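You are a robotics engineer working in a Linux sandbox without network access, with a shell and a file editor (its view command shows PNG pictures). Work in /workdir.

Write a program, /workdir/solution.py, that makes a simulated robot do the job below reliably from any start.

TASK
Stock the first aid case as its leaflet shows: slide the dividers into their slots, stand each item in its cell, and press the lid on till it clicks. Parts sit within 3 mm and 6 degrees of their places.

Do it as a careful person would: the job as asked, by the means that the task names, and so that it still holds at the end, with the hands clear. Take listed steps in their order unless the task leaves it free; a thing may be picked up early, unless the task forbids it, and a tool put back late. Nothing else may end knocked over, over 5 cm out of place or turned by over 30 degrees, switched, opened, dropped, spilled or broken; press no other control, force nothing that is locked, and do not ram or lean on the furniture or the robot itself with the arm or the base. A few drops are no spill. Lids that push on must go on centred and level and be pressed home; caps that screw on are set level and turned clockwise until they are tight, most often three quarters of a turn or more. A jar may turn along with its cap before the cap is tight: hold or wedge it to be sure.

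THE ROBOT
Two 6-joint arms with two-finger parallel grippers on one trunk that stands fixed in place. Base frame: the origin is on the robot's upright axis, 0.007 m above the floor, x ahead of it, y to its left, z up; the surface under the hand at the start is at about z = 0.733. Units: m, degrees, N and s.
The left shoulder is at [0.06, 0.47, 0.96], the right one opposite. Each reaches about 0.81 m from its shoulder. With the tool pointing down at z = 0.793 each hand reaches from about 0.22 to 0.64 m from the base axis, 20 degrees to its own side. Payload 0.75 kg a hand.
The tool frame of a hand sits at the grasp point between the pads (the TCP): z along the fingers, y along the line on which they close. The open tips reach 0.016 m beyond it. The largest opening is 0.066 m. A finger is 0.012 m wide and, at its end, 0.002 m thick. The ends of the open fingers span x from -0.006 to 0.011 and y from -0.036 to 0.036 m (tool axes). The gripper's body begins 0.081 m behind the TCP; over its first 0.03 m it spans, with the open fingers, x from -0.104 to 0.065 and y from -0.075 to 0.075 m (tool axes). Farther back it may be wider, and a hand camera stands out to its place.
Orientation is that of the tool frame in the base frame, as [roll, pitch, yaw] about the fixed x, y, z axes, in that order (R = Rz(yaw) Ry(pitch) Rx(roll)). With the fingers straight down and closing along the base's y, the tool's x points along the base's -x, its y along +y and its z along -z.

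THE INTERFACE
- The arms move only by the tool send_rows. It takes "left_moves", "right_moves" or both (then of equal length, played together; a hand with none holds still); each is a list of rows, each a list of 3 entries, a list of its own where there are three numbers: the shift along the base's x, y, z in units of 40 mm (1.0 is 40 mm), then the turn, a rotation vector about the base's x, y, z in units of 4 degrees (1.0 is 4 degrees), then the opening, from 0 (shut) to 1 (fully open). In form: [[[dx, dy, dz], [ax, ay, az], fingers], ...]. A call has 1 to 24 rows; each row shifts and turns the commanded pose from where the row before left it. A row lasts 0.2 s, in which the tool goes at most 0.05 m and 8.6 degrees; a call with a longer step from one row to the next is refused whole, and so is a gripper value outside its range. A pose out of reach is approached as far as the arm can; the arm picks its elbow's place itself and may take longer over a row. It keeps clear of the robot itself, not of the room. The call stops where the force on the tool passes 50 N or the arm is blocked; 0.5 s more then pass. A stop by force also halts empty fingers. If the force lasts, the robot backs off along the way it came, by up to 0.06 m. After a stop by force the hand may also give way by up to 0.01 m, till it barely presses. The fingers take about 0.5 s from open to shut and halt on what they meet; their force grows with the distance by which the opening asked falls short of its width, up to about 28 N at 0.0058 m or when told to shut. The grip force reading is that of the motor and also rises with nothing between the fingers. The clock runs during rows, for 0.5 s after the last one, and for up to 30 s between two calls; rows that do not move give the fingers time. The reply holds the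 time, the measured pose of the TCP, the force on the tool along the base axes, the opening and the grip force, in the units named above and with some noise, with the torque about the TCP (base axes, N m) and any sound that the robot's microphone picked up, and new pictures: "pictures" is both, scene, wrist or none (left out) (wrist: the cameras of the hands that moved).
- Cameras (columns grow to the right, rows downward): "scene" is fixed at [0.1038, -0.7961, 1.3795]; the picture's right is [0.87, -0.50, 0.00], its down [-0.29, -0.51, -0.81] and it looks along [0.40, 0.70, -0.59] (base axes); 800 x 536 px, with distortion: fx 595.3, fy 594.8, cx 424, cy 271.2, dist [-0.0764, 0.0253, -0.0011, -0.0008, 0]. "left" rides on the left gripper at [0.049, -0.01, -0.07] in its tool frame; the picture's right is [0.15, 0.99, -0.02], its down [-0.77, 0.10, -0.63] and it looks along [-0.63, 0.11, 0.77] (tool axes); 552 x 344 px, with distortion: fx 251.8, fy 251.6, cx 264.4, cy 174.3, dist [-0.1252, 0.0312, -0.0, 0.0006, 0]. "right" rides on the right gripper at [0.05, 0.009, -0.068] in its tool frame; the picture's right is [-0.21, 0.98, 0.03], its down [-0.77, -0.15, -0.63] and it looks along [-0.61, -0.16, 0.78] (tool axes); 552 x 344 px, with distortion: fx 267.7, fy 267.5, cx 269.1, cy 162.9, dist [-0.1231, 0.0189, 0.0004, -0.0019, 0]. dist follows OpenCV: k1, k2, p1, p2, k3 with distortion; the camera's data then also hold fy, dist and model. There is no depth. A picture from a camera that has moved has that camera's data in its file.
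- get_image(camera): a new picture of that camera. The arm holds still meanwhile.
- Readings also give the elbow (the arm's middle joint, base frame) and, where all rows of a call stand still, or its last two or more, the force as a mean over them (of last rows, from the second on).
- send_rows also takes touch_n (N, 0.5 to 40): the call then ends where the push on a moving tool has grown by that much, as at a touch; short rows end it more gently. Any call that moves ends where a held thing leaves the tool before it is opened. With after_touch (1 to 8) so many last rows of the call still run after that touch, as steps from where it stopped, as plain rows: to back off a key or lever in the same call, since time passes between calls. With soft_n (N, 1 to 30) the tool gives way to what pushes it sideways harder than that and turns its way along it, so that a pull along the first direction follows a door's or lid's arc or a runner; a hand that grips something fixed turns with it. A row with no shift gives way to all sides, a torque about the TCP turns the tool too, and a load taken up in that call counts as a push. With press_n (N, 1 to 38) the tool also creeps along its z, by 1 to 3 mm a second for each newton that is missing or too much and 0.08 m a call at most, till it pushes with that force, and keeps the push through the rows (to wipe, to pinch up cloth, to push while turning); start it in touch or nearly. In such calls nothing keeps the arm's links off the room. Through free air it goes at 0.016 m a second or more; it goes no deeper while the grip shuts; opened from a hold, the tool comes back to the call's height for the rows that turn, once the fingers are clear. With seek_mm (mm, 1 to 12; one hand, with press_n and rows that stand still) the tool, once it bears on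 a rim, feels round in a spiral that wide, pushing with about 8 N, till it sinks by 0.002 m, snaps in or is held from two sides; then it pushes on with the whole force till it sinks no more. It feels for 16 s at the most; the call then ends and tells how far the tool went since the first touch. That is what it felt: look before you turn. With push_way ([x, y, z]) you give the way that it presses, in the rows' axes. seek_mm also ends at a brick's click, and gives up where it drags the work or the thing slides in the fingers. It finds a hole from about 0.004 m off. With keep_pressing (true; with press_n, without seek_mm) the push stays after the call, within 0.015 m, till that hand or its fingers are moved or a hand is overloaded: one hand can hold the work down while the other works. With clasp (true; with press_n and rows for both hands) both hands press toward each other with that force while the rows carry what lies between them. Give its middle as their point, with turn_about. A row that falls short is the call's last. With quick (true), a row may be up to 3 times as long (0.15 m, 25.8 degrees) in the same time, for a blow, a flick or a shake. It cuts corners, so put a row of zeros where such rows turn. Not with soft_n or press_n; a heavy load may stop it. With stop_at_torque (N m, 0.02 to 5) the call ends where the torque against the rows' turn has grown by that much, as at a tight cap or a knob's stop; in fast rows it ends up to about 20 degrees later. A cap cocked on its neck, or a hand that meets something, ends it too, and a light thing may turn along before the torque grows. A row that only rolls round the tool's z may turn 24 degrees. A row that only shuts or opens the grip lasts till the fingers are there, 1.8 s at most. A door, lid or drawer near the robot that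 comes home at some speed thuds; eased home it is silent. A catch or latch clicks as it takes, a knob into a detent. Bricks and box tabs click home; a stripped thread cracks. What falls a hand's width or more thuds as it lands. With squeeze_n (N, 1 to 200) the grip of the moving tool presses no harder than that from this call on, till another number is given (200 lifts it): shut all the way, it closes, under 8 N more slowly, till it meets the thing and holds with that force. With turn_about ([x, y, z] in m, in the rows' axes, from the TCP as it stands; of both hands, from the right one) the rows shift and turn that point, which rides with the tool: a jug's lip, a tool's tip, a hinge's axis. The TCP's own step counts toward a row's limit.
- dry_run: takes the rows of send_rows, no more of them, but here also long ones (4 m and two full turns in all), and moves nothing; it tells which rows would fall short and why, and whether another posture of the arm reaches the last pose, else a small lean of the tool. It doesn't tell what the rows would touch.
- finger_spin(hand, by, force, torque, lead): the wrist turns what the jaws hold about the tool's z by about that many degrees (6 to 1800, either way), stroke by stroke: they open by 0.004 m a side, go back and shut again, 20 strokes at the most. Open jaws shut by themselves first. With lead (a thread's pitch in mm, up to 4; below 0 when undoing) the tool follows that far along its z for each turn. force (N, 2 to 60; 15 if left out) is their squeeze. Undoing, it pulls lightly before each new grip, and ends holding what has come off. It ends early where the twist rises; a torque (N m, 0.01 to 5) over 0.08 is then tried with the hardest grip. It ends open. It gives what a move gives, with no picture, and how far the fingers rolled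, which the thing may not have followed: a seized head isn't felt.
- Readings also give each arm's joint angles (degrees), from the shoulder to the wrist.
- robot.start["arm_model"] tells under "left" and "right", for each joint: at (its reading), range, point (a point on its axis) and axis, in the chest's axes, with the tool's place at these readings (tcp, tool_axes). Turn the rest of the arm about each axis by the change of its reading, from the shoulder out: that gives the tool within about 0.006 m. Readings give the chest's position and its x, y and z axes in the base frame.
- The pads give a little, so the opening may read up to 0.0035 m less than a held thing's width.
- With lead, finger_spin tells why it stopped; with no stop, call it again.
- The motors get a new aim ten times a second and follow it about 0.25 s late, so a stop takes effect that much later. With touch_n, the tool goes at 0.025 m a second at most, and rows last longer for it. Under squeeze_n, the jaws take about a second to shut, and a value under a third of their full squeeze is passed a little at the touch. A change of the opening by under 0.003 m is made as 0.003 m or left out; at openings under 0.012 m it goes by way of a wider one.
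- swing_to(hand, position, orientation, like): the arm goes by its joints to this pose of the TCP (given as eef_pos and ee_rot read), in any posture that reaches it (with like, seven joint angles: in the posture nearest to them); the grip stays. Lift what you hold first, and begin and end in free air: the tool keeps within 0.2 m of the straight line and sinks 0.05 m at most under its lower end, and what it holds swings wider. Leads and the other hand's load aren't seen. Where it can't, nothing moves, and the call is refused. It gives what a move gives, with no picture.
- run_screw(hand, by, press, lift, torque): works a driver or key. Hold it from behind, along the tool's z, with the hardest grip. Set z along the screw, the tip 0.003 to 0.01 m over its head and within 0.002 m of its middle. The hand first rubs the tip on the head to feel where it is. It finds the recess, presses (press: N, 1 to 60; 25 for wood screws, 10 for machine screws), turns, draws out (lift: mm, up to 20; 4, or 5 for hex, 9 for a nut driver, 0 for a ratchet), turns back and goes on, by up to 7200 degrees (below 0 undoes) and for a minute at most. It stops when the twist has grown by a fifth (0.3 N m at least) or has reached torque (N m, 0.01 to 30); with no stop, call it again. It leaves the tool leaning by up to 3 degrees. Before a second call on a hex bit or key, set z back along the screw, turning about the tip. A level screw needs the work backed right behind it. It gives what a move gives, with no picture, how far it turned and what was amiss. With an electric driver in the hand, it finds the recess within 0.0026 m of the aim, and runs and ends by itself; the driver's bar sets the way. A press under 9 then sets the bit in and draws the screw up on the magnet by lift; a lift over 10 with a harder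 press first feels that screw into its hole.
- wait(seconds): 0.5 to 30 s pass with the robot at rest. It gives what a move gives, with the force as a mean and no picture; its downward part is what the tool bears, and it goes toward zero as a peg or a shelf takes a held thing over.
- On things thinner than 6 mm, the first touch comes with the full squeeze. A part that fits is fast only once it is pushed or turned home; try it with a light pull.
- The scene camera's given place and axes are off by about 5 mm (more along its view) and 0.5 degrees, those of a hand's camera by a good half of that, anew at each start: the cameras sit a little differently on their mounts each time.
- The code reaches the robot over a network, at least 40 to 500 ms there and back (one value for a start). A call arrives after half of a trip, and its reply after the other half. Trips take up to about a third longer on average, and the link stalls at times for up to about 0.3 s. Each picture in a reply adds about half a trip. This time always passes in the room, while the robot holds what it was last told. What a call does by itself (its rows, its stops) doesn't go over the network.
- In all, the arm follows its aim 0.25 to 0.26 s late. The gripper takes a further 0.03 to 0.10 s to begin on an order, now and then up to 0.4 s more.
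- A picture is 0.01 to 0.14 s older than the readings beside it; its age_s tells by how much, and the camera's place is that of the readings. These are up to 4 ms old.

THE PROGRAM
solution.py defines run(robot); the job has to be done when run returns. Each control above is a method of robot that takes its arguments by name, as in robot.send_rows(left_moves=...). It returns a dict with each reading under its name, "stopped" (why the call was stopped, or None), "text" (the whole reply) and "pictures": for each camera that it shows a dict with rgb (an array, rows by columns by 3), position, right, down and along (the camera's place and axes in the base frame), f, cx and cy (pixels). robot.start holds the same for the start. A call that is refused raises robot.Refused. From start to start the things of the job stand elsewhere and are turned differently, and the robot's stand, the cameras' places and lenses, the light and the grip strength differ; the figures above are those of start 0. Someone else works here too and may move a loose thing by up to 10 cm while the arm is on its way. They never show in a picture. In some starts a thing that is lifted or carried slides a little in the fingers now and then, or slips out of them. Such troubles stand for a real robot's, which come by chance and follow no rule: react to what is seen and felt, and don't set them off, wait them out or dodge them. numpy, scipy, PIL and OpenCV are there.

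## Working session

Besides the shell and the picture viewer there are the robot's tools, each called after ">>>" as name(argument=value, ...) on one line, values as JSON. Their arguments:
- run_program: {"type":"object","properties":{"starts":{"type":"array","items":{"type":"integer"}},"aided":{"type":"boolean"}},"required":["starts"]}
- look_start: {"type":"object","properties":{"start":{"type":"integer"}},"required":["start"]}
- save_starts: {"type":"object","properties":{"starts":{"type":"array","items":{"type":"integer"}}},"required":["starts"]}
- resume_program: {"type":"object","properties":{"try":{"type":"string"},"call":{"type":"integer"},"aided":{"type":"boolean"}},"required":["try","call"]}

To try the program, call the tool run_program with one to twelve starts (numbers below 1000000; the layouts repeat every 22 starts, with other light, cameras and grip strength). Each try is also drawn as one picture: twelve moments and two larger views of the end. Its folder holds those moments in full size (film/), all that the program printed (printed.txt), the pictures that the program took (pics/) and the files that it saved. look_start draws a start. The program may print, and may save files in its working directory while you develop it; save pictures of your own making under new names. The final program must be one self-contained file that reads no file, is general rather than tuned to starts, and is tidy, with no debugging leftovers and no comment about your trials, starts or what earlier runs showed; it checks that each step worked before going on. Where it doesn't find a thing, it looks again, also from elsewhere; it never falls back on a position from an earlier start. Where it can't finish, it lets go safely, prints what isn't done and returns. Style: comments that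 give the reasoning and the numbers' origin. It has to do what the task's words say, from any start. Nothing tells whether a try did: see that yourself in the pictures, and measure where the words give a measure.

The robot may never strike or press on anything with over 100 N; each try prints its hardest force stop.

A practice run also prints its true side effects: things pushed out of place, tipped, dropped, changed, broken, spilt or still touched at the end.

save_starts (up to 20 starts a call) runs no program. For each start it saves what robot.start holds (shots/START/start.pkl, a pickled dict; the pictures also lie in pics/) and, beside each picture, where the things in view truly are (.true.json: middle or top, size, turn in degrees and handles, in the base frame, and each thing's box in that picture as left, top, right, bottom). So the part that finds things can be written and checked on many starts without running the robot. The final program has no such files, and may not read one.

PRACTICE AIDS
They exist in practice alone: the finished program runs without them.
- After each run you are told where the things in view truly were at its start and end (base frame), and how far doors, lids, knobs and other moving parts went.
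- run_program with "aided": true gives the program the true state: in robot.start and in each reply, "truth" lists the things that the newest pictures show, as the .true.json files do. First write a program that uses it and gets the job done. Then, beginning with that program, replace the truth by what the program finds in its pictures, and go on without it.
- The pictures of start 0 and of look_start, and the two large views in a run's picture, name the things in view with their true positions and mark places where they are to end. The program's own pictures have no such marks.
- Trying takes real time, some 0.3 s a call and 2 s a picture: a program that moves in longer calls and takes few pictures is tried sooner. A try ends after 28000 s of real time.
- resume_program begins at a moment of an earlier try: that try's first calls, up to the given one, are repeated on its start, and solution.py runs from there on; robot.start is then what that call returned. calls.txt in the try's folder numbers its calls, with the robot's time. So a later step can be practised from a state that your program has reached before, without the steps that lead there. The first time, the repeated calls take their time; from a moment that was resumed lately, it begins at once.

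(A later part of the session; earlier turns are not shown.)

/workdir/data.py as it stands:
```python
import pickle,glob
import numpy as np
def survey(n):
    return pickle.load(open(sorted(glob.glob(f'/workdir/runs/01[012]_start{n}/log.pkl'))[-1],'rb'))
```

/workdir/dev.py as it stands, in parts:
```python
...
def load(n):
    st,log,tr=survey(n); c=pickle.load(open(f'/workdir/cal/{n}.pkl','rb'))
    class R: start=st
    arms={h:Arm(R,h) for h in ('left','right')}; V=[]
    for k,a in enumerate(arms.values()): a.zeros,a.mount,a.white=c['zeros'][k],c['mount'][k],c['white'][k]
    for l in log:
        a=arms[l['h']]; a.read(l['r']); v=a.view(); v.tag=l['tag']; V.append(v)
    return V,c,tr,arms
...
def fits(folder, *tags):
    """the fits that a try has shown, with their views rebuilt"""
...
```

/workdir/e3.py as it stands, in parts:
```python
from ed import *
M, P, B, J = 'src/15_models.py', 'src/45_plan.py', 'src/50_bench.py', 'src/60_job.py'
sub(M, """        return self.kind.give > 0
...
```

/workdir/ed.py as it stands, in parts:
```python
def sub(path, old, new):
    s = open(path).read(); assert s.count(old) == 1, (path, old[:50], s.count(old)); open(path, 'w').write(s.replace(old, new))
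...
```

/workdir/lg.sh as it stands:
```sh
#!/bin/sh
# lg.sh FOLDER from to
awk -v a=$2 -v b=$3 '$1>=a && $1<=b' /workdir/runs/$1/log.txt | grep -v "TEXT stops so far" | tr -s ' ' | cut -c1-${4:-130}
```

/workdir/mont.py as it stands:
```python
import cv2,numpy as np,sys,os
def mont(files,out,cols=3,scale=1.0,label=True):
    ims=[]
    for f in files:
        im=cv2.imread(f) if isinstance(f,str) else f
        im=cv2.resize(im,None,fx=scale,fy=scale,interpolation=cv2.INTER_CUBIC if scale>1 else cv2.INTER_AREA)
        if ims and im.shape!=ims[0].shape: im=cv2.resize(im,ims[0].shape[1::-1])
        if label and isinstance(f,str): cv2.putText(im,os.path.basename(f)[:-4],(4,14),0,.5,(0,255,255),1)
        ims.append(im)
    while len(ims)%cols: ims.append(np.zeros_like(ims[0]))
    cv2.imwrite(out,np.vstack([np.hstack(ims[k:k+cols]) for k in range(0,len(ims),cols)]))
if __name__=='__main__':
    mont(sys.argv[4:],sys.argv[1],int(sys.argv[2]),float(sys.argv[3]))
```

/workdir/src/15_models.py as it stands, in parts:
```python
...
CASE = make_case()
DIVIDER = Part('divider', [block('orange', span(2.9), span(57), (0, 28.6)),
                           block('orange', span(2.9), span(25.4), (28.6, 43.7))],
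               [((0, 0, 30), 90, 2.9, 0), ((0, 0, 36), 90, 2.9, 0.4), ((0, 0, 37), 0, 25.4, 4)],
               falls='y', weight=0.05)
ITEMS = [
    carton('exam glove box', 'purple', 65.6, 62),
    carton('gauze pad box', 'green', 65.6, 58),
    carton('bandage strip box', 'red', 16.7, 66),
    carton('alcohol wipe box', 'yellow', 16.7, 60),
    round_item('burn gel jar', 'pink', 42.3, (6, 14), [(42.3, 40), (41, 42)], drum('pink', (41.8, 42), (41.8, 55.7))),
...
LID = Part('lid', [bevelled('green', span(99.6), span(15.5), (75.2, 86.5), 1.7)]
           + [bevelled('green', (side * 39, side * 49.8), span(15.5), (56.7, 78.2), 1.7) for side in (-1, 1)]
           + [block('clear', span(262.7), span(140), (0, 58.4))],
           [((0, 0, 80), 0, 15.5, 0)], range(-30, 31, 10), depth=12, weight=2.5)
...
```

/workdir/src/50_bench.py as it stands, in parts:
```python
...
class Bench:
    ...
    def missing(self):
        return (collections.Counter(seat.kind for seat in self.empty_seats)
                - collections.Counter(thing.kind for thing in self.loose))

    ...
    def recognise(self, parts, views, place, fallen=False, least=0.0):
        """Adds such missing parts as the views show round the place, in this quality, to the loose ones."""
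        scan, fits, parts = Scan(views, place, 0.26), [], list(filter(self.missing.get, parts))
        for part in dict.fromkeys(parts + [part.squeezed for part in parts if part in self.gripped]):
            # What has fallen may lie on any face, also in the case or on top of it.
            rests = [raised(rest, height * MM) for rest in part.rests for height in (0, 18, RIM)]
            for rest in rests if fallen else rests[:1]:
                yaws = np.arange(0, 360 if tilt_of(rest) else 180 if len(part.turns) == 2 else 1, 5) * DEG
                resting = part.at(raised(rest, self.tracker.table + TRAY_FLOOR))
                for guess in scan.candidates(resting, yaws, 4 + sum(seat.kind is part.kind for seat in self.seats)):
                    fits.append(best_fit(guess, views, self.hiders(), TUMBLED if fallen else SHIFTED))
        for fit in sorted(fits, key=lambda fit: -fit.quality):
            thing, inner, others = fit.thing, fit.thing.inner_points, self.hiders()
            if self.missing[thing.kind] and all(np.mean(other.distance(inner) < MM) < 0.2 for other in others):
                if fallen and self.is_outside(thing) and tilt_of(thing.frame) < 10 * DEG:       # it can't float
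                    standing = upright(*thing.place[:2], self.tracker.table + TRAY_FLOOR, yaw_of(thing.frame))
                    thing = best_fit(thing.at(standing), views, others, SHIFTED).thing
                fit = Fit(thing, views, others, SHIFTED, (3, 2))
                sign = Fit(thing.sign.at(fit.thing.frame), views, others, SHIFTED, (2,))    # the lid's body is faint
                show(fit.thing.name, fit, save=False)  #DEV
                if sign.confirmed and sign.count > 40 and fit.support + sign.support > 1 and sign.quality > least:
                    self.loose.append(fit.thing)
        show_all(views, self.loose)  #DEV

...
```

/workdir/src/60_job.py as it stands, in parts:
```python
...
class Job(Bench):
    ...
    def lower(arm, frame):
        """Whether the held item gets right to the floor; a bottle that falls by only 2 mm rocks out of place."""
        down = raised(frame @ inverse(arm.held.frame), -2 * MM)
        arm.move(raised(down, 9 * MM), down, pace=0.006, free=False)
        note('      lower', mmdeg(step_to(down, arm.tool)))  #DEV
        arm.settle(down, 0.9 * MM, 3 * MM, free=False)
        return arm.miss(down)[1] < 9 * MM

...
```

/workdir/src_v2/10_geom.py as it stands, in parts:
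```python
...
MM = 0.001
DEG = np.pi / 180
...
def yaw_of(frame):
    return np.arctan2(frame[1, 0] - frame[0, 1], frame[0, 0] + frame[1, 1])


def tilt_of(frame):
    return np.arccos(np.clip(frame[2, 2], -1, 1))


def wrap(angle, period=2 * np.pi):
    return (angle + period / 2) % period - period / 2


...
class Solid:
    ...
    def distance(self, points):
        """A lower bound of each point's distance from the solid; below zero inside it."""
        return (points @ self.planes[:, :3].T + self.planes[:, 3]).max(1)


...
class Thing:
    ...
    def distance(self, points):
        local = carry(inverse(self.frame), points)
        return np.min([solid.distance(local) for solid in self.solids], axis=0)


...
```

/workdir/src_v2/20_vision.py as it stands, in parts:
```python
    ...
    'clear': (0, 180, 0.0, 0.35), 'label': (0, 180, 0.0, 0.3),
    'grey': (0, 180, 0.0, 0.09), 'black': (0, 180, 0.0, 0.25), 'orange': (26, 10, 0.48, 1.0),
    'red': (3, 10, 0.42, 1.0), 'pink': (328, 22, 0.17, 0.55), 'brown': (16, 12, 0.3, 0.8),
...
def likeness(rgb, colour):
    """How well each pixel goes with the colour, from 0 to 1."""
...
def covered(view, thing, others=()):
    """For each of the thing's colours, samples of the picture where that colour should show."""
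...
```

```bash
cd /workdir && python3 t_adj.py 052 | grep -v exa; python3 sm.py 052 | grep -v "UNSEATED"
```

```text
25
052_start179
   ela  | 278 g28 seen -1.3  0.2 true -0.3  0.9 | 299 g25 seen -0.6 -1.2 true  0.0 -1.1 | 312 g25 seen -0.7 -2.0 true  0.0 -1.1
052_start182
   ela  | 250 g30 seen  0.8 -0.2 true -0.3 -0.5 | 269 g22 seen  0.0 -0.4 true -0.3 -0.5 | 285 g22 seen  0.4 -0.4 true -0.3 -0.5
052_start183
   ela  | 241 g28 seen  1.4 -0.3 true  1.1 -0.2 | 268 g22 seen  0.2  0.5 true -0.8  0.2 | 283 g23 seen -1.0  2.5 true -1.4  2.4 | 300 g22 seen -0.3 -0.7 true -1.2 -1.8
052_start184
   ela  | 256 g25 seen -1.0  0.0 true  0.3 -0.3 | 277 g25 seen  0.8 -1.0 true  1.6 -0.9 | 290 g22 seen  0.6 -0.2 true  0.3 -0.3
052_start185
   ela  | 257 g25 seen -1.3  1.0 true -1.9  2.3 | 283 g25 seen  1.0  0.7 true  0.3  1.8 | 298 g22 seen -0.3  0.1 true  0.5  0.9
052_start186
   ela  | 246 g27 seen -0.8 -1.7 true -1.0 -1.2 | 266 g25 seen  0.3 -2.2 true -0.1 -1.6 | 279 g26 seen  0.0  0.1 true -0.3 -0.2
12 [0.89 0.77 0.79 0.98]
13 [0.58 1.21 0.76 1.22]
== 052_start179
  28 missing ['divider'] | 
  28 SEARCH ['divider'] [367.1 262.4 931.4] | 
  31 SEARCH ['divider'] [410.3 -325. 735. ] | 
  51 CASE NOT SEEN | 
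  185 MISHAP no grip takes the divider to its place | divider r c0.4 L5
  185 SEARCH ['divider'] [343.5 -122.8 875.3] | divider r c0.4 L5
  325 SEAT elastic bandage [-0.7 -2. -1.5 0.8 -0. 1. ] s0.74 c0.97 | elastic b l c-2.0 L0
  327 FINAL eye[424.2,-43.8,-2.0] bur[263.6,-74.5,-1.9] ban[189.6,-33.5,-2.0] gau[319.5,-141.1,-2.0]y-90 iod[419.8,-139.9,-2.0] | 
== 052_start182
  284 SEAT elastic bandage [0.2 1.2 -2.1 0.6 -2. 4.2] s0.57 c0.93 | elastic b l c-0.7 L15
  286 fit before s0.46 c0.98 n80 | elastic b l c-0.7 L20
  288 fit before s0.43 c0.99 n92 | elastic b l c-0.7 L20
  323 FINAL eye[45.8,332.0,-1.9] bur[82.6,531.9,-1.8] ban[63.6,317.2,-2.0]y79 gau[71.2,526.5,-2.0]y86 iod[-7.3,457.3,-1.9] | 
== 052_start183
  283 SEAT elastic bandage [0.2 0.5 -2.3 2.3 -0.3 -1.1] s0.69 c0.97 | elastic b l c-0.6 L20
  303 fit before s0.45 c0.99 n96 | elastic b l c-0.2 L25
  333 FINAL eye[57.4,316.9,-1.9] bur[28.1,512.6,-1.8] ban[153.1,284.4,-2.0]y-86 gau[98.2,356.8,-2.0]y12 ela[-1.3,-1.9] iod[84.9,438.3,-1.9] | 
== 052_start184
  11 surprise 7.0 | 
  326 FINAL eye[394.8,36.5,-1.9] bur[382.8,-31.6,-1.8] ban[228.5,-21.5,-2.0]y12 gau[283.5,-106.3,-2.0]y-76 iod[297.9,-106.9,-1.9] | 
== 052_start185
  282 SEAT elastic bandage [-1.4 0.9 -1.6 0.3 1.9 -0.1] s0.72 c0.93 | elastic b l c3.0 L30
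  333 FINAL eye[61.8,326.3,-1.9] bur[13.8,269.9,-1.8] ban[66.9,166.1,-2.0]y85 gau[87.9,289.2,-2.0]y-8 iod[47.1,137.9,-1.9] | 
== 052_start186
  277 SEAT elastic bandage [-0.4 -2.7 -0.7 0.1 -0.1 -1.5] s0.69 c0.98 | elastic b l c-1.6 L5
  299 in hand [-0.1 -0.5 -6.8 -0. 0.1 0.4 | exam glov l c0.7 L0
  313 FINAL eye[312.3,248.2,-1.9] bur[252.4,381.5,-1.8] ban[149.5,171.4,-2.0]y35 iod[183.8,248.8,-1.9] cot[142.5,145.9,-1.8] | 
```

```bash
cd /workdir && ./lg.sh 052_start179 20 36 120 | grep "divider" | head -48; ./lg.sh 052_start179 184 192 120 | grep -v "surprise" | head -30; grep "take div" runs/052_start179/log.txt | tr -s ' ' | cut -c1-100
```

```text
 23 fit divider (346.5 -427.9 740.4 y84.0 t0.0) s0.86 c0.64 n177
 23 fit divider (313.6 -186.0 740.9 y67.5 t0.0) s0.69 c0.68 n216
 23 fit divider (284.9 -410.8 740.9 y90.5 t0.0) s0.72 c0.60 n339
 23 fit divider (284.1 -316.5 742.3 y71.7 t0.0) s0.70 c0.59 n284
 23 fit divider (382.0 -240.1 738.7 y62.7 t0.0) s0.70 c0.58 n318
 23 fit divider (352.2 -322.6 741.5 y82.2 t0.0) s0.71 c0.49 n250
 23 fit divider (320.6 -260.4 740.8 y84.7 t0.0) s0.75 c0.45 n342
 23 fit divider (358.7 -295.5 739.9 y86.2 t0.0) s0.65 c0.34 n303
 23 fit divider (266.1 -282.4 736.2 y162.5 t0.0) s0.35 c0.00 n302
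 23 fit divider (435.0 -127.1 738.1 y-180.0 t0.0) s0.46 c0.00 n133
 23 fit divider (442.0 -87.2 737.7 y179.6 t0.0) s0.50 c0.00 n93
 23 fit divider (496.2 -173.2 736.6 y85.8 t0.0) s0.32 c0.00 n169
 28 missing ['divider']
 28 SEARCH ['divider'] [367.1 262.4 931.4]
 31 fit divider (464.7 170.8 739.5 y71.4 t0.0) s0.27 c0.07 n6
 31 fit divider (493.8 113.7 732.2 y85.4 t0.0) s0.51 c0.03 n117
 31 fit divider (481.5 135.0 739.1 y81.3 t0.0) s0.25 c0.03 n202
 31 fit divider (472.4 136.9 741.3 y85.3 t0.0) s0.29 c0.03 n159
 31 fit divider (451.3 132.4 736.7 y9.6 t0.0) s0.20 c0.01 n146
 31 fit divider (515.7 164.9 737.1 y85.1 t0.0) s0.36 c0.00 n127
 31 fit divider (551.1 404.4 739.0 y115.0 t0.0) s0.00 c0.00 n0
 31 fit divider (513.8 423.4 738.6 y123.1 t0.0) s0.46 c0.00 n58
 31 fit divider (461.7 168.6 736.3 y80.8 t0.0) s0.72 c0.02 n32
 31 fit divider (492.4 407.4 741.0 y125.7 t0.0) s0.32 c0.00 n101
 31 fit divider (490.8 368.9 742.8 y127.4 t0.0) s0.36 c0.00 n128
 31 fit divider (480.0 385.8 738.2 y78.1 t0.0) s0.21 c0.00 n141
 31 fit divider (495.2 113.3 733.2 y88.1 t4.8) s0.55 c0.03 n103
 31 fit divider (486.3 165.0 741.6 y84.7 t0.0) s0.44 c0.02 n94
 31 fit divider (582.8 415.1 735.0 y133.9 t95.6) s0.28 c0.05 n2
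 31 fit divider (466.0 135.0 767.3 y79.9 t100.0) s0.28 c0.04 n112
 31 fit divider (484.4 127.6 738.5 y74.7 t0.0) s0.33 c0.03 n172
 31 fit divider (476.9 158.2 755.8 y-91.6 t83.9) s0.34 c0.04 n127
 31 fit divider (477.5 121.7 734.3 y87.0 t0.0) s0.39 c0.03 n128
 31 fit divider (482.6 131.5 737.6 y82.7 t0.0) s0.27 c0.03 n166
 31 fit divider (461.2 175.5 769.9 y-85.9 t81.2) s0.23 c0.03 n121
 31 fit divider (491.8 166.4 750.3 y68.1 t88.7) s0.52 c0.01 n36
 31 fit divider (573.1 407.7 746.1 y153.6 t88.2) s0.43 c0.02 n8
 31 fit divider (452.9 138.0 739.2 y6.7 t0.0) s0.22 c0.02 n135
 31 fit divider (480.0 113.6 743.0 y83.6 t98.0) s0.17 c0.03 n81
 31 fit divider (477.8 136.1 741.3 y85.8 t0.0) s0.24 c0.03 n180
 31 fit divider (509.2 162.3 740.8 y79.3 t0.0) s0.34 c0.00 n115
 31 fit divider (451.8 137.9 732.1 y7.4 t0.0) s0.22 c0.02 n129
 31 fit divider (480.9 145.6 737.2 y-80.6 t81.7) s0.15 c0.03 n83
 31 fit divider (573.8 416.1 757.2 y126.6 t95.3) s0.32 c0.01 n5
 31 fit divider (493.3 190.9 759.2 y-101.1 t112.9) s0.42 c0.01 n50
 31 fit divider (439.0 140.9 733.3 y-0.5 t0.0) s0.15 c0.00 n139
 31 fit divider (443.9 156.3 747.4 y10.2 t88.1) s0.15 c0.01 n57
 31 fit divider (517.1 154.9 737.0 y83.2 t106.0) s0.66 c0.00 n32
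184 fit case (393.9 -86.5 732.7 y-3.1 t0.1) s0.82 c0.98 n530
184 fit after (-24.4 -33.8 6.1 y-0.1 t0.9) s0.82 c0.71 n34
184 SEAT divider [ 0.4 1. 0.1 0.7 -0.6 -0.1] s0.82 c0.71
184 truth case divider [-25.2 -34.4 28. ] tilt 0 yaw 0 mine [-24.6 -34.1 27.9] tilt 0.9 yaw -0.1
185 fit case (393.4 -86.5 732.4 y-3.1 t0.1) s0.78 c0.97 n573
185 fit after (-24.5 -34.1 5.8 y0.2 t0.6) s0.86 c0.72 n117
185 SEAT divider [ 0.3 1. -0.2 0.2 -0.6 0.2] s0.86 c0.72
185 truth case divider [-25.2 -34.4 28. ] tilt 0 yaw 0 mine [-24.7 -34.1 27.6] tilt 0.6 yaw 0.2
185 CHECKPOINT 13 cpu 106
185 MISHAP no grip takes the divider to its place
185 CHECKPOINT 13 cpu 107
185 SEARCH ['divider'] [ 343.5 -122.8 875.3]
188 fit divider (360.2 -296.3 737.3 y86.8 t0.0) s0.76 c0.70 n183
188 fit divider (360.2 -296.2 737.3 y86.8 t0.0) s0.76 c0.70 n183
188 take divider right (360.2 -296.2 737.3 y-93.2 t0.0) cost 0.6 tip [ 0. 0. 30.] axis [ -0. -8.7 -99.6]
189 fit before (360.7 -296.7 736.0 y86.4 t0.7) s0.83 c0.61 n143
189 shift [ 0.6 -0.5 -1.3 -0.7 0. -0.5]
191 fit before (360.5 -296.5 736.8 y86.2 t0.5) s0.76 c0.57 n229
191 shift [-0.2 0.3 0.7 0.2 0. -0.2]
192 feel [ 0.2 0.5 0.5 -0. -0.1 0.3]
 56 take divider right (352.9 -322.3 740.8 y-97.9 t0.2) cost 0.4 tip [ 0. 0. 30.] axis [ 0. 0. -100.
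 80 take divider right (346.4 -427.9 741.2 y-96.2 t0.5) cost 0.4 tip [ 0. 0. 30.] axis [ 0. 0. -100.
100 take divider right (320.5 -259.7 740.5 y-95.7 t0.6) cost 0.6 tip [ 0. 0. 30.] axis [ 0. 8.7 -99.
120 take divider right (314.0 -184.6 739.5 y-114.6 t1.1) cost 1.1 tip [ 0. 0. 30.] axis [ 0. 17.4 -9
143 take divider right (284.9 -316.1 741.2 y-108.3 t0.2) cost 0.4 tip [ 0. 0. 30.] axis [ 0. 0. -100
163 take divider right (284.6 -411.1 740.5 y-89.5 t0.6) cost 0.4 tip [ 0. 0. 30.] axis [ -0. -8.7 -9
188 take divider right (360.2 -296.2 737.3 y-93.2 t0.0) cost 0.6 tip [ 0. 0. 30.] axis [ -0. -8.7 -9
208 take divider right (383.0 -240.2 739.1 y-116.5 t0.2) cost 0.4 tip [ 0. 0. 30.] axis [ 0. 0. -100
```

```bash
cd /workdir && ./lg.sh 052_start179 31 42 120 | grep "divider\|SEARCH" | awk '{c=substr($(NF-1),2)+0; if (c>0.15 || $2=="SEARCH") print}' | head; cd runs/052_start179; python3 ../../mont.py /workdir/m.jpg 3 0.62 d023*all.jpg d034*all.jpg; ls d023*all.jpg d034*all.jpg | wc -l
```

```text
 31 SEARCH ['divider'] [ 410.3 -325. 735. ]
 35 fit divider (359.0 -296.1 740.9 y86.2 t0.0) s0.74 c0.47 n271
 35 fit divider (359.0 -296.1 740.9 y86.2 t0.0) s0.74 c0.47 n270
 35 fit divider (325.9 -195.8 737.5 y63.0 t0.0) s0.39 c0.31 n140
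 35 fit divider (346.3 -428.1 739.3 y84.2 t0.0) s0.87 c0.20 n45
 35 fit divider (348.8 -295.3 740.6 y85.8 t0.0) s0.58 c0.41 n275
 35 fit divider (380.4 -239.9 740.9 y63.7 t0.0) s0.70 c0.49 n78
4[ WARN:0@0.023] global loadsave.cpp:275 findDecoder imread_('d034*all.jpg'): can't open/read file: check file path/integrity
Traceback (most recent call last):
  File "/workdir/runs/052_start179/../../mont.py", line 13, in <module>
    mont(sys.argv[4:],sys.argv[1],int(sys.argv[2]),float(sys.argv[3]))
    ~~~~^^^^^^^^^^^^^^^^^^^^^^^^^^^^^^^^^^^^^^^^^^^^^^^^^^^^^^^^^^^^^^
  File "/workdir/runs/052_start179/../../mont.py", line 6, in mont
    im=cv2.resize(im,None,fx=scale,fy=scale,interpolation=cv2.INTER_CUBIC if scale>1 else cv2.INTER_AREA)
cv2.error: OpenCV(4.12.0) /io/opencv/modules/imgproc/src/resize.cpp:4208: error: (-215:Assertion failed) !ssize.empty() in function 'resize'

ls: cannot access 'd034*all.jpg': No such file or directory
```

```bash
cd /workdir && cat > t_state.py <<'EOF'
from dev import *
def state(folder, call):
    class Loader(pickle.Unpickler):
        def persistent_load(self, k):
            if k == 'robot': return None
            if isinstance(k, str): return globals()[k]
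            p = [CASE, DIVIDER, LID, *ITEMS, ITEMS[6].squeezed][k[0]]
            return getattr(p, k[1]) if k[1] else p
    return Loader(open(f'/workdir/runs/{folder}/state{call}.pkl', 'rb')).load()
def brief(F): return '(%.1f %.1f %.1f y%.1f t%.1f)' % (*F[:3, 3] / MM, yaw_of(F) / DEG, tilt_of(F) / DEG)
if __name__ == '__main__':
    for c in sys.argv[2:]:
        j = state(sys.argv[1], c); print(c, [t.name[:3] + brief(t.frame) for t in j.loose + j.trays if t.name[:3] in ('div', 'tra', 'lid')])
EOF
python3 t_state.py 052_start179 80 163 2>&1 | tail; ./lg.sh 052_start179 31 31 120 | grep "divider" | awk '{c=substr($(NF-1),2)+0; if (c>0.1) print}' | head -5
```

```text
80 ['lid(488.0 -338.6 737.6 y80.4 t0.3)', 'div(346.4 -427.9 741.2 y83.8 t0.5)', 'div(314.0 -184.6 739.5 y65.4 t1.1)', 'div(284.6 -411.1 740.5 y90.5 t0.6)', 'div(284.9 -316.1 741.2 y71.7 t0.2)', 'div(382.1 -240.3 740.7 y63.6 t0.8)', 'div(320.5 -259.7 740.5 y84.3 t0.6)', 'div(380.4 -239.9 740.9 y63.7 t0.0)', 'tra(412.2 -324.0 740.4 y-100.1 t0.0)', 'tra(488.5 288.3 735.9 y-99.5 t0.0)']
163 ['lid(488.0 -338.6 737.6 y80.4 t0.3)', 'div(284.6 -411.1 740.5 y90.5 t0.6)', 'div(382.1 -240.3 740.7 y63.6 t0.8)', 'div(380.4 -239.9 740.9 y63.7 t0.0)', 'tra(412.2 -324.0 740.4 y-100.1 t0.0)', 'tra(488.5 288.3 735.9 y-99.5 t0.0)']
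 31 SEARCH ['divider'] [ 410.3 -325. 735. ]
```

```bash
cd /workdir && cat > t_col.py <<'EOF'
from dev import *
import collections
H = []
for d in sorted(glob.glob('runs/04[7-9]*') + glob.glob('runs/05[12]*')):
    folder = d.split('/')[-1]; px = []; cs = []
    for f in fits(folder, 'divider'):
        if f.call > 27 or f.support < .55: continue
        r = [covered(v, f.thing, f.others).get('orange', np.zeros((0, 3))) for v in f.views]; r = np.concatenate(r).astype(np.float32)
        if len(r) and likeness(r[None], 'orange').mean() > .2: px.append(r); cs.append(likeness(r[None], 'orange').mean())
    if not px: continue
    h, s, v = cv2.cvtColor(np.concatenate(px)[None] + np.float32(6), cv2.COLOR_RGB2HSV)[0].T
    print(folder, len(cs), '%.2f %.2f' % (min(cs), np.mean(cs)), 'hue', np.percentile(wrap(h, 360), [15, 50, 85]).round(), 'sat', np.percentile(s, [15, 50, 85]), 'val', np.percentile(v, [15, 50, 85]).round())
EOF
python3 t_col.py 2>&1 | sort -k4 -n | awk 'NR<=10 || NR%6==0'; cd runs/052_start179; python3 ../../mont.py /workdir/m.jpg 2 0.8 d023*all.jpg
```

```text
051_start209 8 0.46 0.53 hue [ 6. 13. 22.] sat [0.28 0.45 0.56] val [111. 148. 182.]
047_start150 8 0.36 0.55 hue [ 9. 16. 26.] sat [0.28 0.44 0.58] val [170. 210. 236.]
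051_start179 8 0.34 0.55 hue [10. 15. 20.] sat [0.27 0.44 0.54] val [ 98. 134. 174.]
052_start179 8 0.34 0.55 hue [11. 15. 20.] sat [0.28 0.44 0.54] val [ 99. 135. 175.]
052_start186 8 0.55 0.65 hue [19. 22. 27.] sat [0.29 0.47 0.59] val [107. 141. 182.]
049_start181 8 0.51 0.66 hue [20. 25. 34.] sat [0.29 0.48 0.65] val [154. 193. 230.]
049_start188 8 0.54 0.67 hue [21. 25. 34.] sat [0.31 0.48 0.62] val [142. 192. 232.]
048_start173 8 0.52 0.68 hue [14. 19. 23.] sat [0.31 0.48 0.6 ] val [109. 143. 182.]
047_start160 8 0.56 0.69 hue [ 9. 14. 23.] sat [0.35 0.54 0.67] val [127. 171. 217.]
047_start165 8 0.57 0.69 hue [19. 23. 31.] sat [0.3  0.49 0.62] val [125. 160. 202.]
047_start164 8 0.61 0.71 hue [24. 28. 34.] sat [0.31 0.52 0.66] val [122. 166. 210.]
048_start168 8 0.63 0.75 hue [14. 19. 25.] sat [0.36 0.54 0.67] val [123. 175. 213.]
047_start166 8 0.72 0.81 hue [24. 28. 31.] sat [0.38 0.56 0.7 ] val [151. 196. 229.]
048_start169 8 0.74 0.84 hue [19. 24. 32.] sat [0.4  0.58 0.72] val [139. 183. 216.]
```

View /workdir/m.jpg

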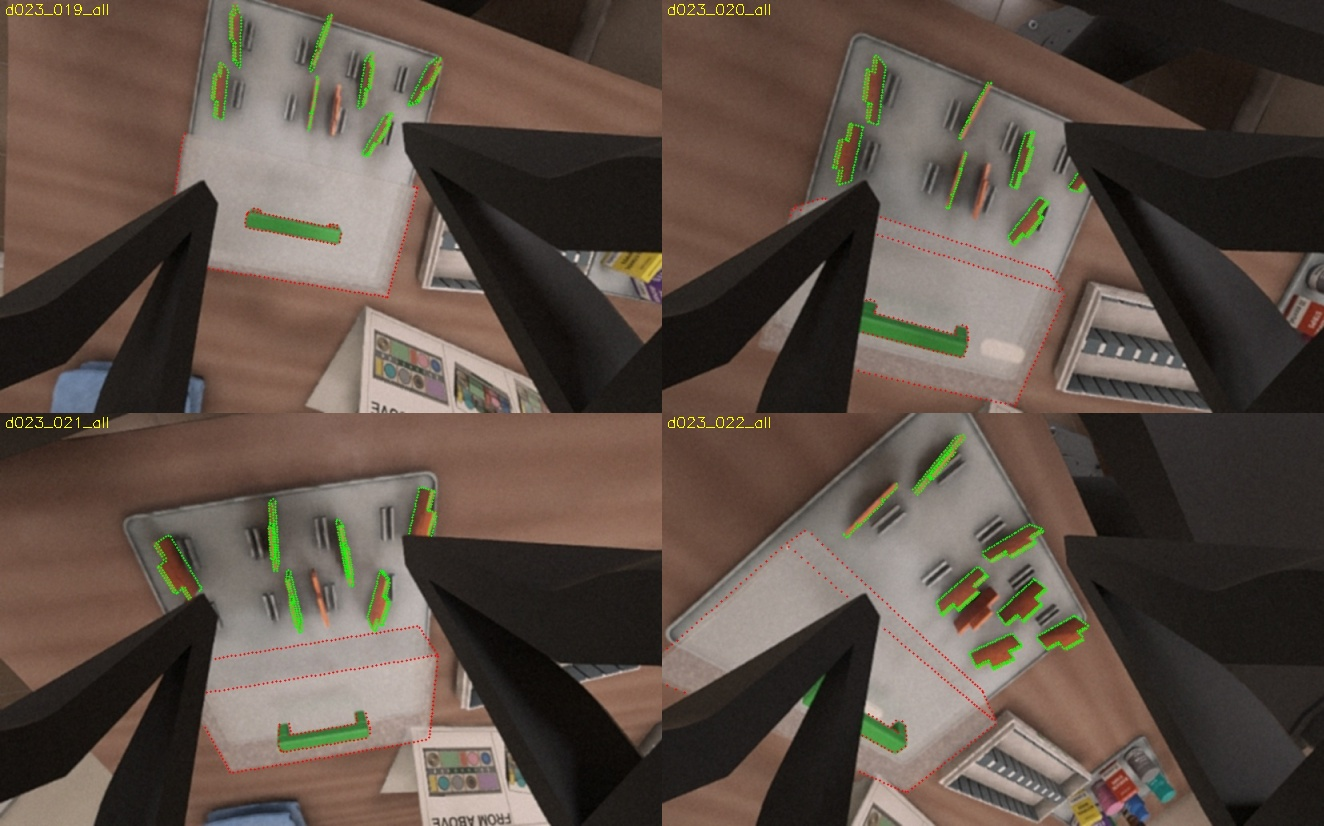

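```bash
cd /workdir && cat > e4.py <<'EOF'
from ed import *
M, P, B, J, V = 'src/15_models.py', 'src/45_plan.py', 'src/50_bench.py', 'src/60_job.py', 'src/20_vision.py'
sub(B, """            if self.missing[thing.kind] and all(np.mean(other.distance(inner) < MM) < 0.2 for other in others):
""", """            # No two things are in one place, and a thin divider mustn't be found again just beside itself.
            overlaps = (other.distance(inner) < (5 if other.name == thing.name else 1) * MM for other in others)
            if self.missing[thing.kind] and all(overlap.mean() < 0.2 for overlap in overlaps):
""")
sub(V, "'orange': (26, 10, 0.48, 1.0)", "'orange': (23, 11, 0.48, 1.0)")
EOF
python3 e4.py && echo 0 > force.txt && echo -1 > stop_at.txt && ./build.sh dev
```

```text
2275 solution.py
```

>>> run_program(starts=[187,190,191,192,193,194,195,196], aided=true)

```text
start 187: the program ran to its end; ended at 1158 s after 474 calls; force stops 0; side effects: none; picture: runs/053_start187/film.png
truly, at the start (base frame, m): first aid case middle [0.499, 0.023, 0.761], turned -94.0 degrees; case divider middle [0.305, -0.15, 0.768], turned 66.0 degrees; case divider middle [0.304, -0.202, 0.768], turned 86.0 degrees; case divider middle [0.268, -0.311, 0.768], turned 98.0 degrees; case divider middle [0.271, -0.351, 0.768], turned 81.0 degrees; case divider middle [0.353, -0.183, 0.768], turned 89.0 degrees; case divider middle [0.34, -0.251, 0.768], turned 97.0 degrees; case divider middle [0.349, -0.299, 0.768], turned 81.0 degrees; case divider middle [0.339, -0.345, 0.768], turned 89.0 degrees; eye wash bottle middle [0.492, 0.35, 0.781], turned -111.0 degrees; burn gel jar middle [0.421, 0.432, 0.775], turned -96.0 degrees; bandage strip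 box middle [0.543, 0.236, 0.78], turned 75.0 degrees; gauze pad box middle [0.554, 0.318, 0.776], turned 169.0 degrees; elastic bandage middle [0.393, 0.263, 0.774]; exam glove box middle [0.559, 0.394, 0.778], turned -88.0 degrees; iodine bottle middle [0.481, 0.411, 0.782], turned -114.0 degrees
truly, at the end (base frame, m): first aid case middle [0.352, 0.041, 0.761], turned 80.0 degrees; case divider middle [0.318, 0.048, 0.77], turned -100.0 degrees; case divider middle [0.327, 0.097, 0.77], turned -100.0 degrees; case divider middle [0.336, 0.146, 0.77], turned 80.0 degrees; case divider middle [0.372, -0.039, 0.77], turned -101.0 degrees; case divider middle [0.309, -0.002, 0.77], turned -100.0 degrees; case divider middle [0.381, 0.011, 0.77], turned -100.0 degrees; case divider middle [0.387, 0.035, 0.77], turned -100.0 degrees; case divider middle [0.4, 0.108, 0.77], turned -101.0 degrees; eye wash bottle middle [0.369, -0.064, 0.782], turned -149.0 degrees; burn gel jar middle [0.378, -0.016, 0.776], turned -151.0 degrees; bandage strip box middle [0.385, 0.024, 0.781], turned 79.0 degrees; gauze pad box middle [0.394, 0.072, 0.777], turned 79.0 degrees; elastic bandage middle [0.404, 0.133, 0.775]; exam glove box middle [0.301, -0.038, 0.779], turned -101.0 degrees; iodine bottle middle [0.313, 0.022, 0.783], turned -153.0 degrees
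The case is stocked and its lid has clicked home.
calls 474 cpu 107

start 190: the program ran to its end; ended at 1272 s after 464 calls; force stops 0; side effects: none; picture: runs/053_start190/film.png
truly, at the start (base frame, m): first aid case middle [0.557, 0.079, 0.761], turned -120.0 degrees; case divider middle [0.329, -0.103, 0.768], turned 67.0 degrees; case divider middle [0.306, -0.174, 0.768], turned 76.0 degrees; case divider middle [0.291, -0.227, 0.768], turned 81.0 degrees; case divider middle [0.269, -0.307, 0.768], turned 70.0 degrees; case divider middle [0.38, -0.142, 0.768], turned 63.0 degrees; case divider middle [0.37, -0.163, 0.768], turned 55.0 degrees; case divider middle [0.372, -0.228, 0.768], turned 80.0 degrees; case divider middle [0.346, -0.325, 0.768], turned 73.0 degrees; eye wash bottle middle [0.539, 0.433, 0.78], turned 51.0 degrees; burn gel jar middle [0.525, 0.358, 0.774], turned 124.0 degrees; bandage strip box middle [0.521, 0.304, 0.779], turned -92.0 degrees; gauze pad box middle [0.606, 0.371, 0.775], turned 169.0 degrees; elastic bandage middle [0.445, 0.315, 0.773]; exam glove box middle [0.626, 0.457, 0.777], turned -135.0 degrees; iodine bottle middle [0.458, 0.47, 0.781], turned -27.0 degrees
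truly, at the end (base frame, m): first aid case middle [0.414, 0.019, 0.761], turned -13.0 degrees; case divider middle [0.374, 0.064, 0.77], turned 167.0 degrees; case divider middle [0.422, 0.053, 0.77], turned 167.0 degrees; case divider middle [0.333, 0.002, 0.77], turned 167.0 degrees; case divider middle [0.381, -0.01, 0.77], turned -13.0 degrees; case divider middle [0.406, -0.015, 0.77], turned 167.0 degrees; case divider middle [0.479, -0.032, 0.77], turned 167.0 degrees; case divider middle [0.471, 0.041, 0.77], turned 167.0 degrees; eye wash bottle middle [0.308, 0.006, 0.782], turned 56.0 degrees; burn gel jar middle [0.358, -0.005, 0.776], turned 123.0 degrees; bandage strip box middle [0.393, -0.012, 0.781], turned -13.0 degrees; gauze pad box middle [0.442, -0.025, 0.777], turned 167.0 degrees; elastic bandage middle [0.503, -0.038, 0.776]; exam glove box middle [0.336, 0.073, 0.779], turned 167.0 degrees; iodine bottle middle [0.399, 0.058, 0.783], turned -55.0 degrees; cotton ball jar middle [0.447, 0.047, 0.776], turned 124.0 degrees
Trying again, as the eye wash bottle is not where it was.
The case is stocked and its lid has clicked home.
calls 464 cpu 139

start 191: the program ran to its end; ended at 1430 s after 504 calls; force stops 0; side effects: none; picture: runs/053_start191/film.png
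truly, at the start (base frame, m): first aid case middle [0.506, 0.132, 0.765], turned -84.0 degrees; case divider middle [0.377, -0.146, 0.773], turned 110.0 degrees; case divider middle [0.386, -0.188, 0.773], turned -56.0 degrees; case divider middle [0.407, -0.26, 0.773], turned 111.0 degrees; case divider middle [0.441, -0.312, 0.773], turned 122.0 degrees; case divider middle [0.436, -0.142, 0.773], turned 111.0 degrees; case divider middle [0.465, -0.206, 0.773], turned 112.0 degrees; case divider middle [0.475, -0.23, 0.773], turned 105.0 degrees; case divider middle [0.501, -0.327, 0.773], turned 93.0 degrees; eye wash bottle middle [0.24, 0.392, 0.785], turned -23.0 degrees; burn gel jar middle [0.32, 0.498, 0.779], turned 2.0 degrees; bandage strip box middle [0.43, 0.314, 0.784], turned 98.0 degrees; gauze pad box middle [0.397, 0.522, 0.78], turned 78.0 degrees; elastic bandage middle [0.265, 0.291, 0.778]; exam glove box middle [0.417, 0.426, 0.782], turned -68.0 degrees; iodine bottle middle [0.327, 0.356, 0.786], turned 68.0 degrees
truly, at the end (base frame, m): first aid case middle [0.323, 0.064, 0.765], turned -72.0 degrees; case divider middle [0.282, 0.077, 0.775], turned 108.0 degrees; case divider middle [0.267, 0.125, 0.775], turned 108.0 degrees; case divider middle [0.357, 0.075, 0.775], turned 108.0 degrees; case divider middle [0.387, -0.02, 0.775], turned 108.0 degrees; case divider middle [0.342, 0.122, 0.775], turned 108.0 degrees; case divider middle [0.29, 0.053, 0.775], turned 108.0 degrees; case divider middle [0.312, -0.018, 0.775], turned 108.0 degrees; case divider middle [0.372, 0.027, 0.775], turned 108.0 degrees; eye wash bottle middle [0.259, 0.148, 0.787], turned -83.0 degrees; burn gel jar middle [0.275, 0.1, 0.781], turned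 -54.0 degrees; bandage strip box middle [0.285, 0.065, 0.786], turned 107.0 degrees; gauze pad box middle [0.301, 0.017, 0.782], turned -71.0 degrees; elastic bandage middle [0.32, -0.043, 0.78]; exam glove box middle [0.33, 0.159, 0.784], turned -72.0 degrees; iodine bottle middle [0.349, 0.099, 0.788], turned 70.0 degrees
The case is stocked and its lid has clicked home.
calls 504 cpu 315

start 192: the program ran to its end; ended at 1152 s after 461 calls; force stops 0; side effects: none; picture: runs/053_start192/film.png
truly, at the start (base frame, m): first aid case middle [0.459, 0.116, 0.752], turned -80.0 degrees; case divider middle [0.368, -0.126, 0.759], turned 91.0 degrees; case divider middle [0.388, -0.233, 0.759], turned 109.0 degrees; case divider middle [0.399, -0.276, 0.759], turned 102.0 degrees; case divider middle [0.399, -0.323, 0.759], turned 108.0 degrees; case divider middle [0.437, -0.111, 0.759], turned 101.0 degrees; case divider middle [0.457, -0.219, 0.759], turned 91.0 degrees; case divider middle [0.459, -0.287, 0.759], turned 98.0 degrees; case divider middle [0.47, -0.339, 0.759], turned 101.0 degrees; eye wash bottle middle [0.361, 0.332, 0.771], turned 136.0 degrees; burn gel jar middle [0.256, 0.437, 0.765], turned -120.0 degrees; bandage strip box middle [0.445, 0.333, 0.77], turned -18.0 degrees; gauze pad box middle [0.406, 0.466, 0.766], turned 99.0 degrees; elastic bandage middle [0.345, 0.422, 0.764]; exam glove box middle [0.423, 0.393, 0.768], turned -168.0 degrees; iodine bottle middle [0.298, 0.363, 0.772], turned 55.0 degrees
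truly, at the end (base frame, m): first aid case middle [0.396, 0.047, 0.752], turned 15.0 degrees; case divider middle [0.339, 0.068, 0.761], turned -165.0 degrees; case divider middle [0.406, 0.013, 0.761], turned -165.0 degrees; case divider middle [0.484, 0.108, 0.761], turned -165.0 degrees; case divider middle [0.478, 0.033, 0.761], turned -165.0 degrees; case divider middle [0.387, 0.081, 0.761], turned -165.0 degrees; case divider middle [0.435, 0.094, 0.761], turned -165.0 degrees; case divider middle [0.333, -0.007, 0.761], turned -165.0 degrees; case divider middle [0.381, 0.006, 0.761], turned -165.0 degrees; eye wash bottle middle [0.309, -0.014, 0.773], turned 149.0 degrees; burn gel jar middle [0.357, -0.001, 0.767], turned 88.0 degrees; bandage strip box middle [0.393, 0.009, 0.772], turned 15.0 degrees; gauze pad box middle [0.443, 0.022, 0.768], turned 15.0 degrees; elastic bandage middle [0.501, 0.04, 0.766]; exam glove box middle [0.302, 0.057, 0.77], turned -164.0 degrees; iodine bottle middle [0.364, 0.074, 0.774], turned 83.0 degrees
The case is stocked and its lid has clicked home.
calls 461 cpu 114

start 193: the program ran to its end; ended at 1315 s after 518 calls; force stops 0; side effects: none; picture: runs/053_start193/film.png
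truly, at the start (base frame, m): first aid case middle [0.539, -0.001, 0.753], turned -96.0 degrees; case divider middle [0.404, -0.168, 0.761], turned 74.0 degrees; case divider middle [0.349, -0.241, 0.761], turned 74.0 degrees; case divider middle [0.342, -0.272, 0.761], turned 56.0 degrees; case divider middle [0.304, -0.369, 0.761], turned 63.0 degrees; case divider middle [0.451, -0.202, 0.761], turned 66.0 degrees; case divider middle [0.413, -0.273, 0.761], turned 71.0 degrees; case divider middle [0.399, -0.319, 0.761], turned 66.0 degrees; case divider middle [0.37, -0.367, 0.761], turned 67.0 degrees; eye wash bottle middle [0.434, 0.297, 0.773], turned -100.0 degrees; burn gel jar middle [0.534, 0.242, 0.767], turned 105.0 degrees; bandage strip box middle [0.589, 0.212, 0.772], turned 94.0 degrees; gauze pad box middle [0.595, 0.278, 0.768], turned -28.0 degrees; elastic bandage middle [0.516, 0.318, 0.767]; exam glove box middle [0.598, 0.367, 0.77], turned -135.0 degrees; iodine bottle middle [0.442, 0.388, 0.774], turned 49.0 degrees
truly, at the end (base frame, m): first aid case middle [0.397, 0.024, 0.753], turned 72.0 degrees; case divider middle [0.348, -0.013, 0.763], turned -108.0 degrees; case divider middle [0.431, 0.013, 0.763], turned -108.0 degrees; case divider middle [0.454, 0.084, 0.763], turned -109.0 degrees; case divider middle [0.422, -0.011, 0.763], turned -108.0 degrees; case divider middle [0.364, 0.035, 0.763], turned -108.0 degrees; case divider middle [0.38, 0.082, 0.763], turned -108.0 degrees; case divider middle [0.396, 0.13, 0.763], turned -108.0 degrees; case divider middle [0.406, -0.058, 0.763], turned -108.0 degrees; eye wash bottle middle [0.398, -0.082, 0.775], turned 152.0 degrees; burn gel jar middle [0.414, -0.035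, 0.769], turned 28.0 degrees; bandage strip box middle [0.426, 0.001, 0.774], turned 72.0 degrees; gauze pad box middle [0.443, 0.049, 0.77], turned -108.0 degrees; elastic bandage middle [0.461, 0.108, 0.768]; exam glove box middle [0.336, -0.049, 0.772], turned 71.0 degrees; iodine bottle middle [0.356, 0.01, 0.776], turned -29.0 degrees
Trying again, as the exam glove box has shifted in its cell.
Trying again, as the lid is not where it was.
The case is stocked and its lid has clicked home.
calls 518 cpu 135

start 194: the program ran to its end; ended at 1136 s after 485 calls; force stops 0; side effects: none; picture: runs/053_start194/film.png
truly, at the start (base frame, m): first aid case middle [0.498, 0.106, 0.767], turned -62.0 degrees; case divider middle [0.379, -0.151, 0.775], turned 102.0 degrees; case divider middle [0.403, -0.209, 0.775], turned 129.0 degrees; case divider middle [0.427, -0.291, 0.775], turned 111.0 degrees; case divider middle [0.444, -0.333, 0.775], turned 117.0 degrees; case divider middle [0.452, -0.155, 0.775], turned 119.0 degrees; case divider middle [0.459, -0.232, 0.775], turned 103.0 degrees; case divider middle [0.463, -0.258, 0.775], turned 98.0 degrees; case divider middle [0.524, -0.339, 0.775], turned 111.0 degrees; eye wash bottle middle [0.292, 0.314, 0.787], turned -23.0 degrees; burn gel jar middle [0.342, 0.498, 0.781], turned -1.0 degrees; bandage strip box middle [0.462, 0.318, 0.786], turned 46.0 degrees; gauze pad box middle [0.416, 0.51, 0.782], turned -106.0 degrees; elastic bandage middle [0.296, 0.469, 0.78]; exam glove box middle [0.441, 0.404, 0.784], turned 110.0 degrees; iodine bottle middle [0.347, 0.422, 0.788], turned -82.0 degrees
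truly, at the end (base frame, m): first aid case middle [0.364, 0.053, 0.767], turned -69.0 degrees; case divider middle [0.378, 0.113, 0.777], turned 111.0 degrees; case divider middle [0.433, -0.027, 0.777], turned 111.0 degrees; case divider middle [0.321, 0.064, 0.777], turned 111.0 degrees; case divider middle [0.304, 0.111, 0.777], turned -69.0 degrees; case divider middle [0.414, 0.02, 0.777], turned 111.0 degrees; case divider middle [0.331, 0.041, 0.777], turned 111.0 degrees; case divider middle [0.396, 0.067, 0.777], turned 111.0 degrees; eye wash bottle middle [0.295, 0.133, 0.789], turned -45.0 degrees; burn gel jar middle [0.313, 0.087, 0.783], turned -53.0 degrees; bandage strip box middle [0.325, 0.053, 0.788], turned -69.0 degrees; gauze pad box middle [0.344, 0.005, 0.784], turned 111.0 degrees; elastic bandage middle [0.367, -0.052, 0.782]; exam glove box middle [0.364, 0.148, 0.786], turned 111.0 degrees; iodine bottle middle [0.388, 0.089, 0.79], turned -76.0 degrees; cotton ball jar middle [0.406, 0.043, 0.783], turned 126.0 degrees
The case is stocked and its lid has clicked home.
calls 485 cpu 116

start 195: the program ran to its end; ended at 1095 s after 462 calls; force stops 0; side effects: none; picture: runs/053_start195/film.png
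truly, at the start (base frame, m): first aid case middle [0.494, 0.007, 0.752], turned -103.0 degrees; case divider middle [0.327, -0.185, 0.76], turned 82.0 degrees; case divider middle [0.304, -0.275, 0.76], turned 80.0 degrees; case divider middle [0.281, -0.335, 0.76], turned -93.0 degrees; case divider middle [0.28, -0.402, 0.76], turned 89.0 degrees; case divider middle [0.381, -0.224, 0.76], turned 92.0 degrees; case divider middle [0.379, -0.262, 0.76], turned 70.0 degrees; case divider middle [0.358, -0.319, 0.76], turned 103.0 degrees; case divider middle [0.368, -0.377, 0.76], turned 64.0 degrees; eye wash bottle middle [0.516, 0.419, 0.772], turned -37.0 degrees; burn gel jar middle [0.488, 0.332, 0.766], turned -74.0 degrees; bandage strip box middle [0.558, 0.193, 0.771], turned 82.0 degrees; gauze pad box middle [0.577, 0.266, 0.767], turned 62.0 degrees; elastic bandage middle [0.446, 0.415, 0.765]; exam glove box middle [0.599, 0.414, 0.769], turned -21.0 degrees; iodine bottle middle [0.508, 0.268, 0.773], turned -35.0 degrees
truly, at the end (base frame, m): first aid case middle [0.361, 0.032, 0.752], turned 77.0 degrees; case divider middle [0.315, -0.008, 0.762], turned -103.0 degrees; case divider middle [0.338, 0.089, 0.762], turned -103.0 degrees; case divider middle [0.349, 0.137, 0.762], turned -103.0 degrees; case divider middle [0.39, 0.0, 0.762], turned -103.0 degrees; case divider middle [0.395, 0.025, 0.762], turned -103.0 degrees; case divider middle [0.412, 0.097, 0.762], turned -103.0 degrees; case divider middle [0.378, -0.048, 0.762], turned -103.0 degrees; case divider middle [0.327, 0.04, 0.762], turned -103.0 degrees; eye wash bottle middle [0.373, -0.072, 0.774], turned -77.0 degrees; burn gel jar middle [0.384, -0.024, 0.768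], turned -152.0 degrees; bandage strip box middle [0.393, 0.014, 0.773], turned 76.0 degrees; gauze pad box middle [0.404, 0.061, 0.769], turned -103.0 degrees; elastic bandage middle [0.417, 0.12, 0.767]; exam glove box middle [0.307, -0.044, 0.771], turned -103.0 degrees; iodine bottle middle [0.32, 0.017, 0.775], turned -96.0 degrees
The case is stocked and its lid has clicked home.
calls 462 cpu 121

start 196: the program ran to its end; ended at 1208 s after 471 calls; force stops 0; side effects: none; picture: runs/053_start196/film.png
truly, at the start (base frame, m): first aid case middle [0.505, 0.036, 0.761], turned -103.0 degrees; case divider middle [0.34, -0.186, 0.769], turned 89.0 degrees; case divider middle [0.33, -0.206, 0.769], turned 91.0 degrees; case divider middle [0.313, -0.309, 0.769], turned 71.0 degrees; case divider middle [0.312, -0.327, 0.769], turned 74.0 degrees; case divider middle [0.408, -0.18, 0.769], turned 83.0 degrees; case divider middle [0.404, -0.247, 0.769], turned 83.0 degrees; case divider middle [0.409, -0.284, 0.769], turned 93.0 degrees; case divider middle [0.374, -0.381, 0.769], turned 66.0 degrees; eye wash bottle middle [0.451, 0.457, 0.781], turned -174.0 degrees; burn gel jar middle [0.367, 0.352, 0.775], turned -12.0 degrees; bandage strip box middle [0.509, 0.266, 0.78], turned 91.0 degrees; gauze pad box middle [0.51, 0.347, 0.776], turned 42.0 degrees; elastic bandage middle [0.422, 0.31, 0.774]; exam glove box middle [0.519, 0.446, 0.778], turned -93.0 degrees; iodine bottle middle [0.427, 0.371, 0.782], turned -175.0 degrees
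truly, at the end (base frame, m): first aid case middle [0.404, 0.058, 0.761], turned 54.0 degrees; case divider middle [0.417, 0.016, 0.771], turned -126.0 degrees; case divider middle [0.387, -0.023, 0.771], turned -126.0 degrees; case divider middle [0.432, 0.036, 0.771], turned -126.0 degrees; case divider middle [0.476, 0.097, 0.771], turned -126.0 degrees; case divider middle [0.345, 0.039, 0.771], turned -126.0 degrees; case divider middle [0.376, 0.078, 0.771], turned -126.0 degrees; case divider middle [0.435, 0.159, 0.771], turned -126.0 degrees; case divider middle [0.406, 0.119, 0.771], turned -126.0 degrees; eye wash bottle middle [0.373, -0.043, 0.783], turned 71.0 degrees; burn gel jar middle [0.403, -0.004, 0.777], turned -83.0 degrees; bandage strip box middle [0.425, 0.027, 0.782], turned 53.0 degrees; gauze pad box middle [0.455, 0.066, 0.778], turned -127.0 degrees; elastic bandage middle [0.49, 0.118, 0.776]; exam glove box middle [0.324, 0.009, 0.78], turned 54.0 degrees; iodine bottle middle [0.36, 0.058, 0.784], turned 89.0 degrees
The case is stocked and its lid has clicked home.
calls 471 cpu 112
```

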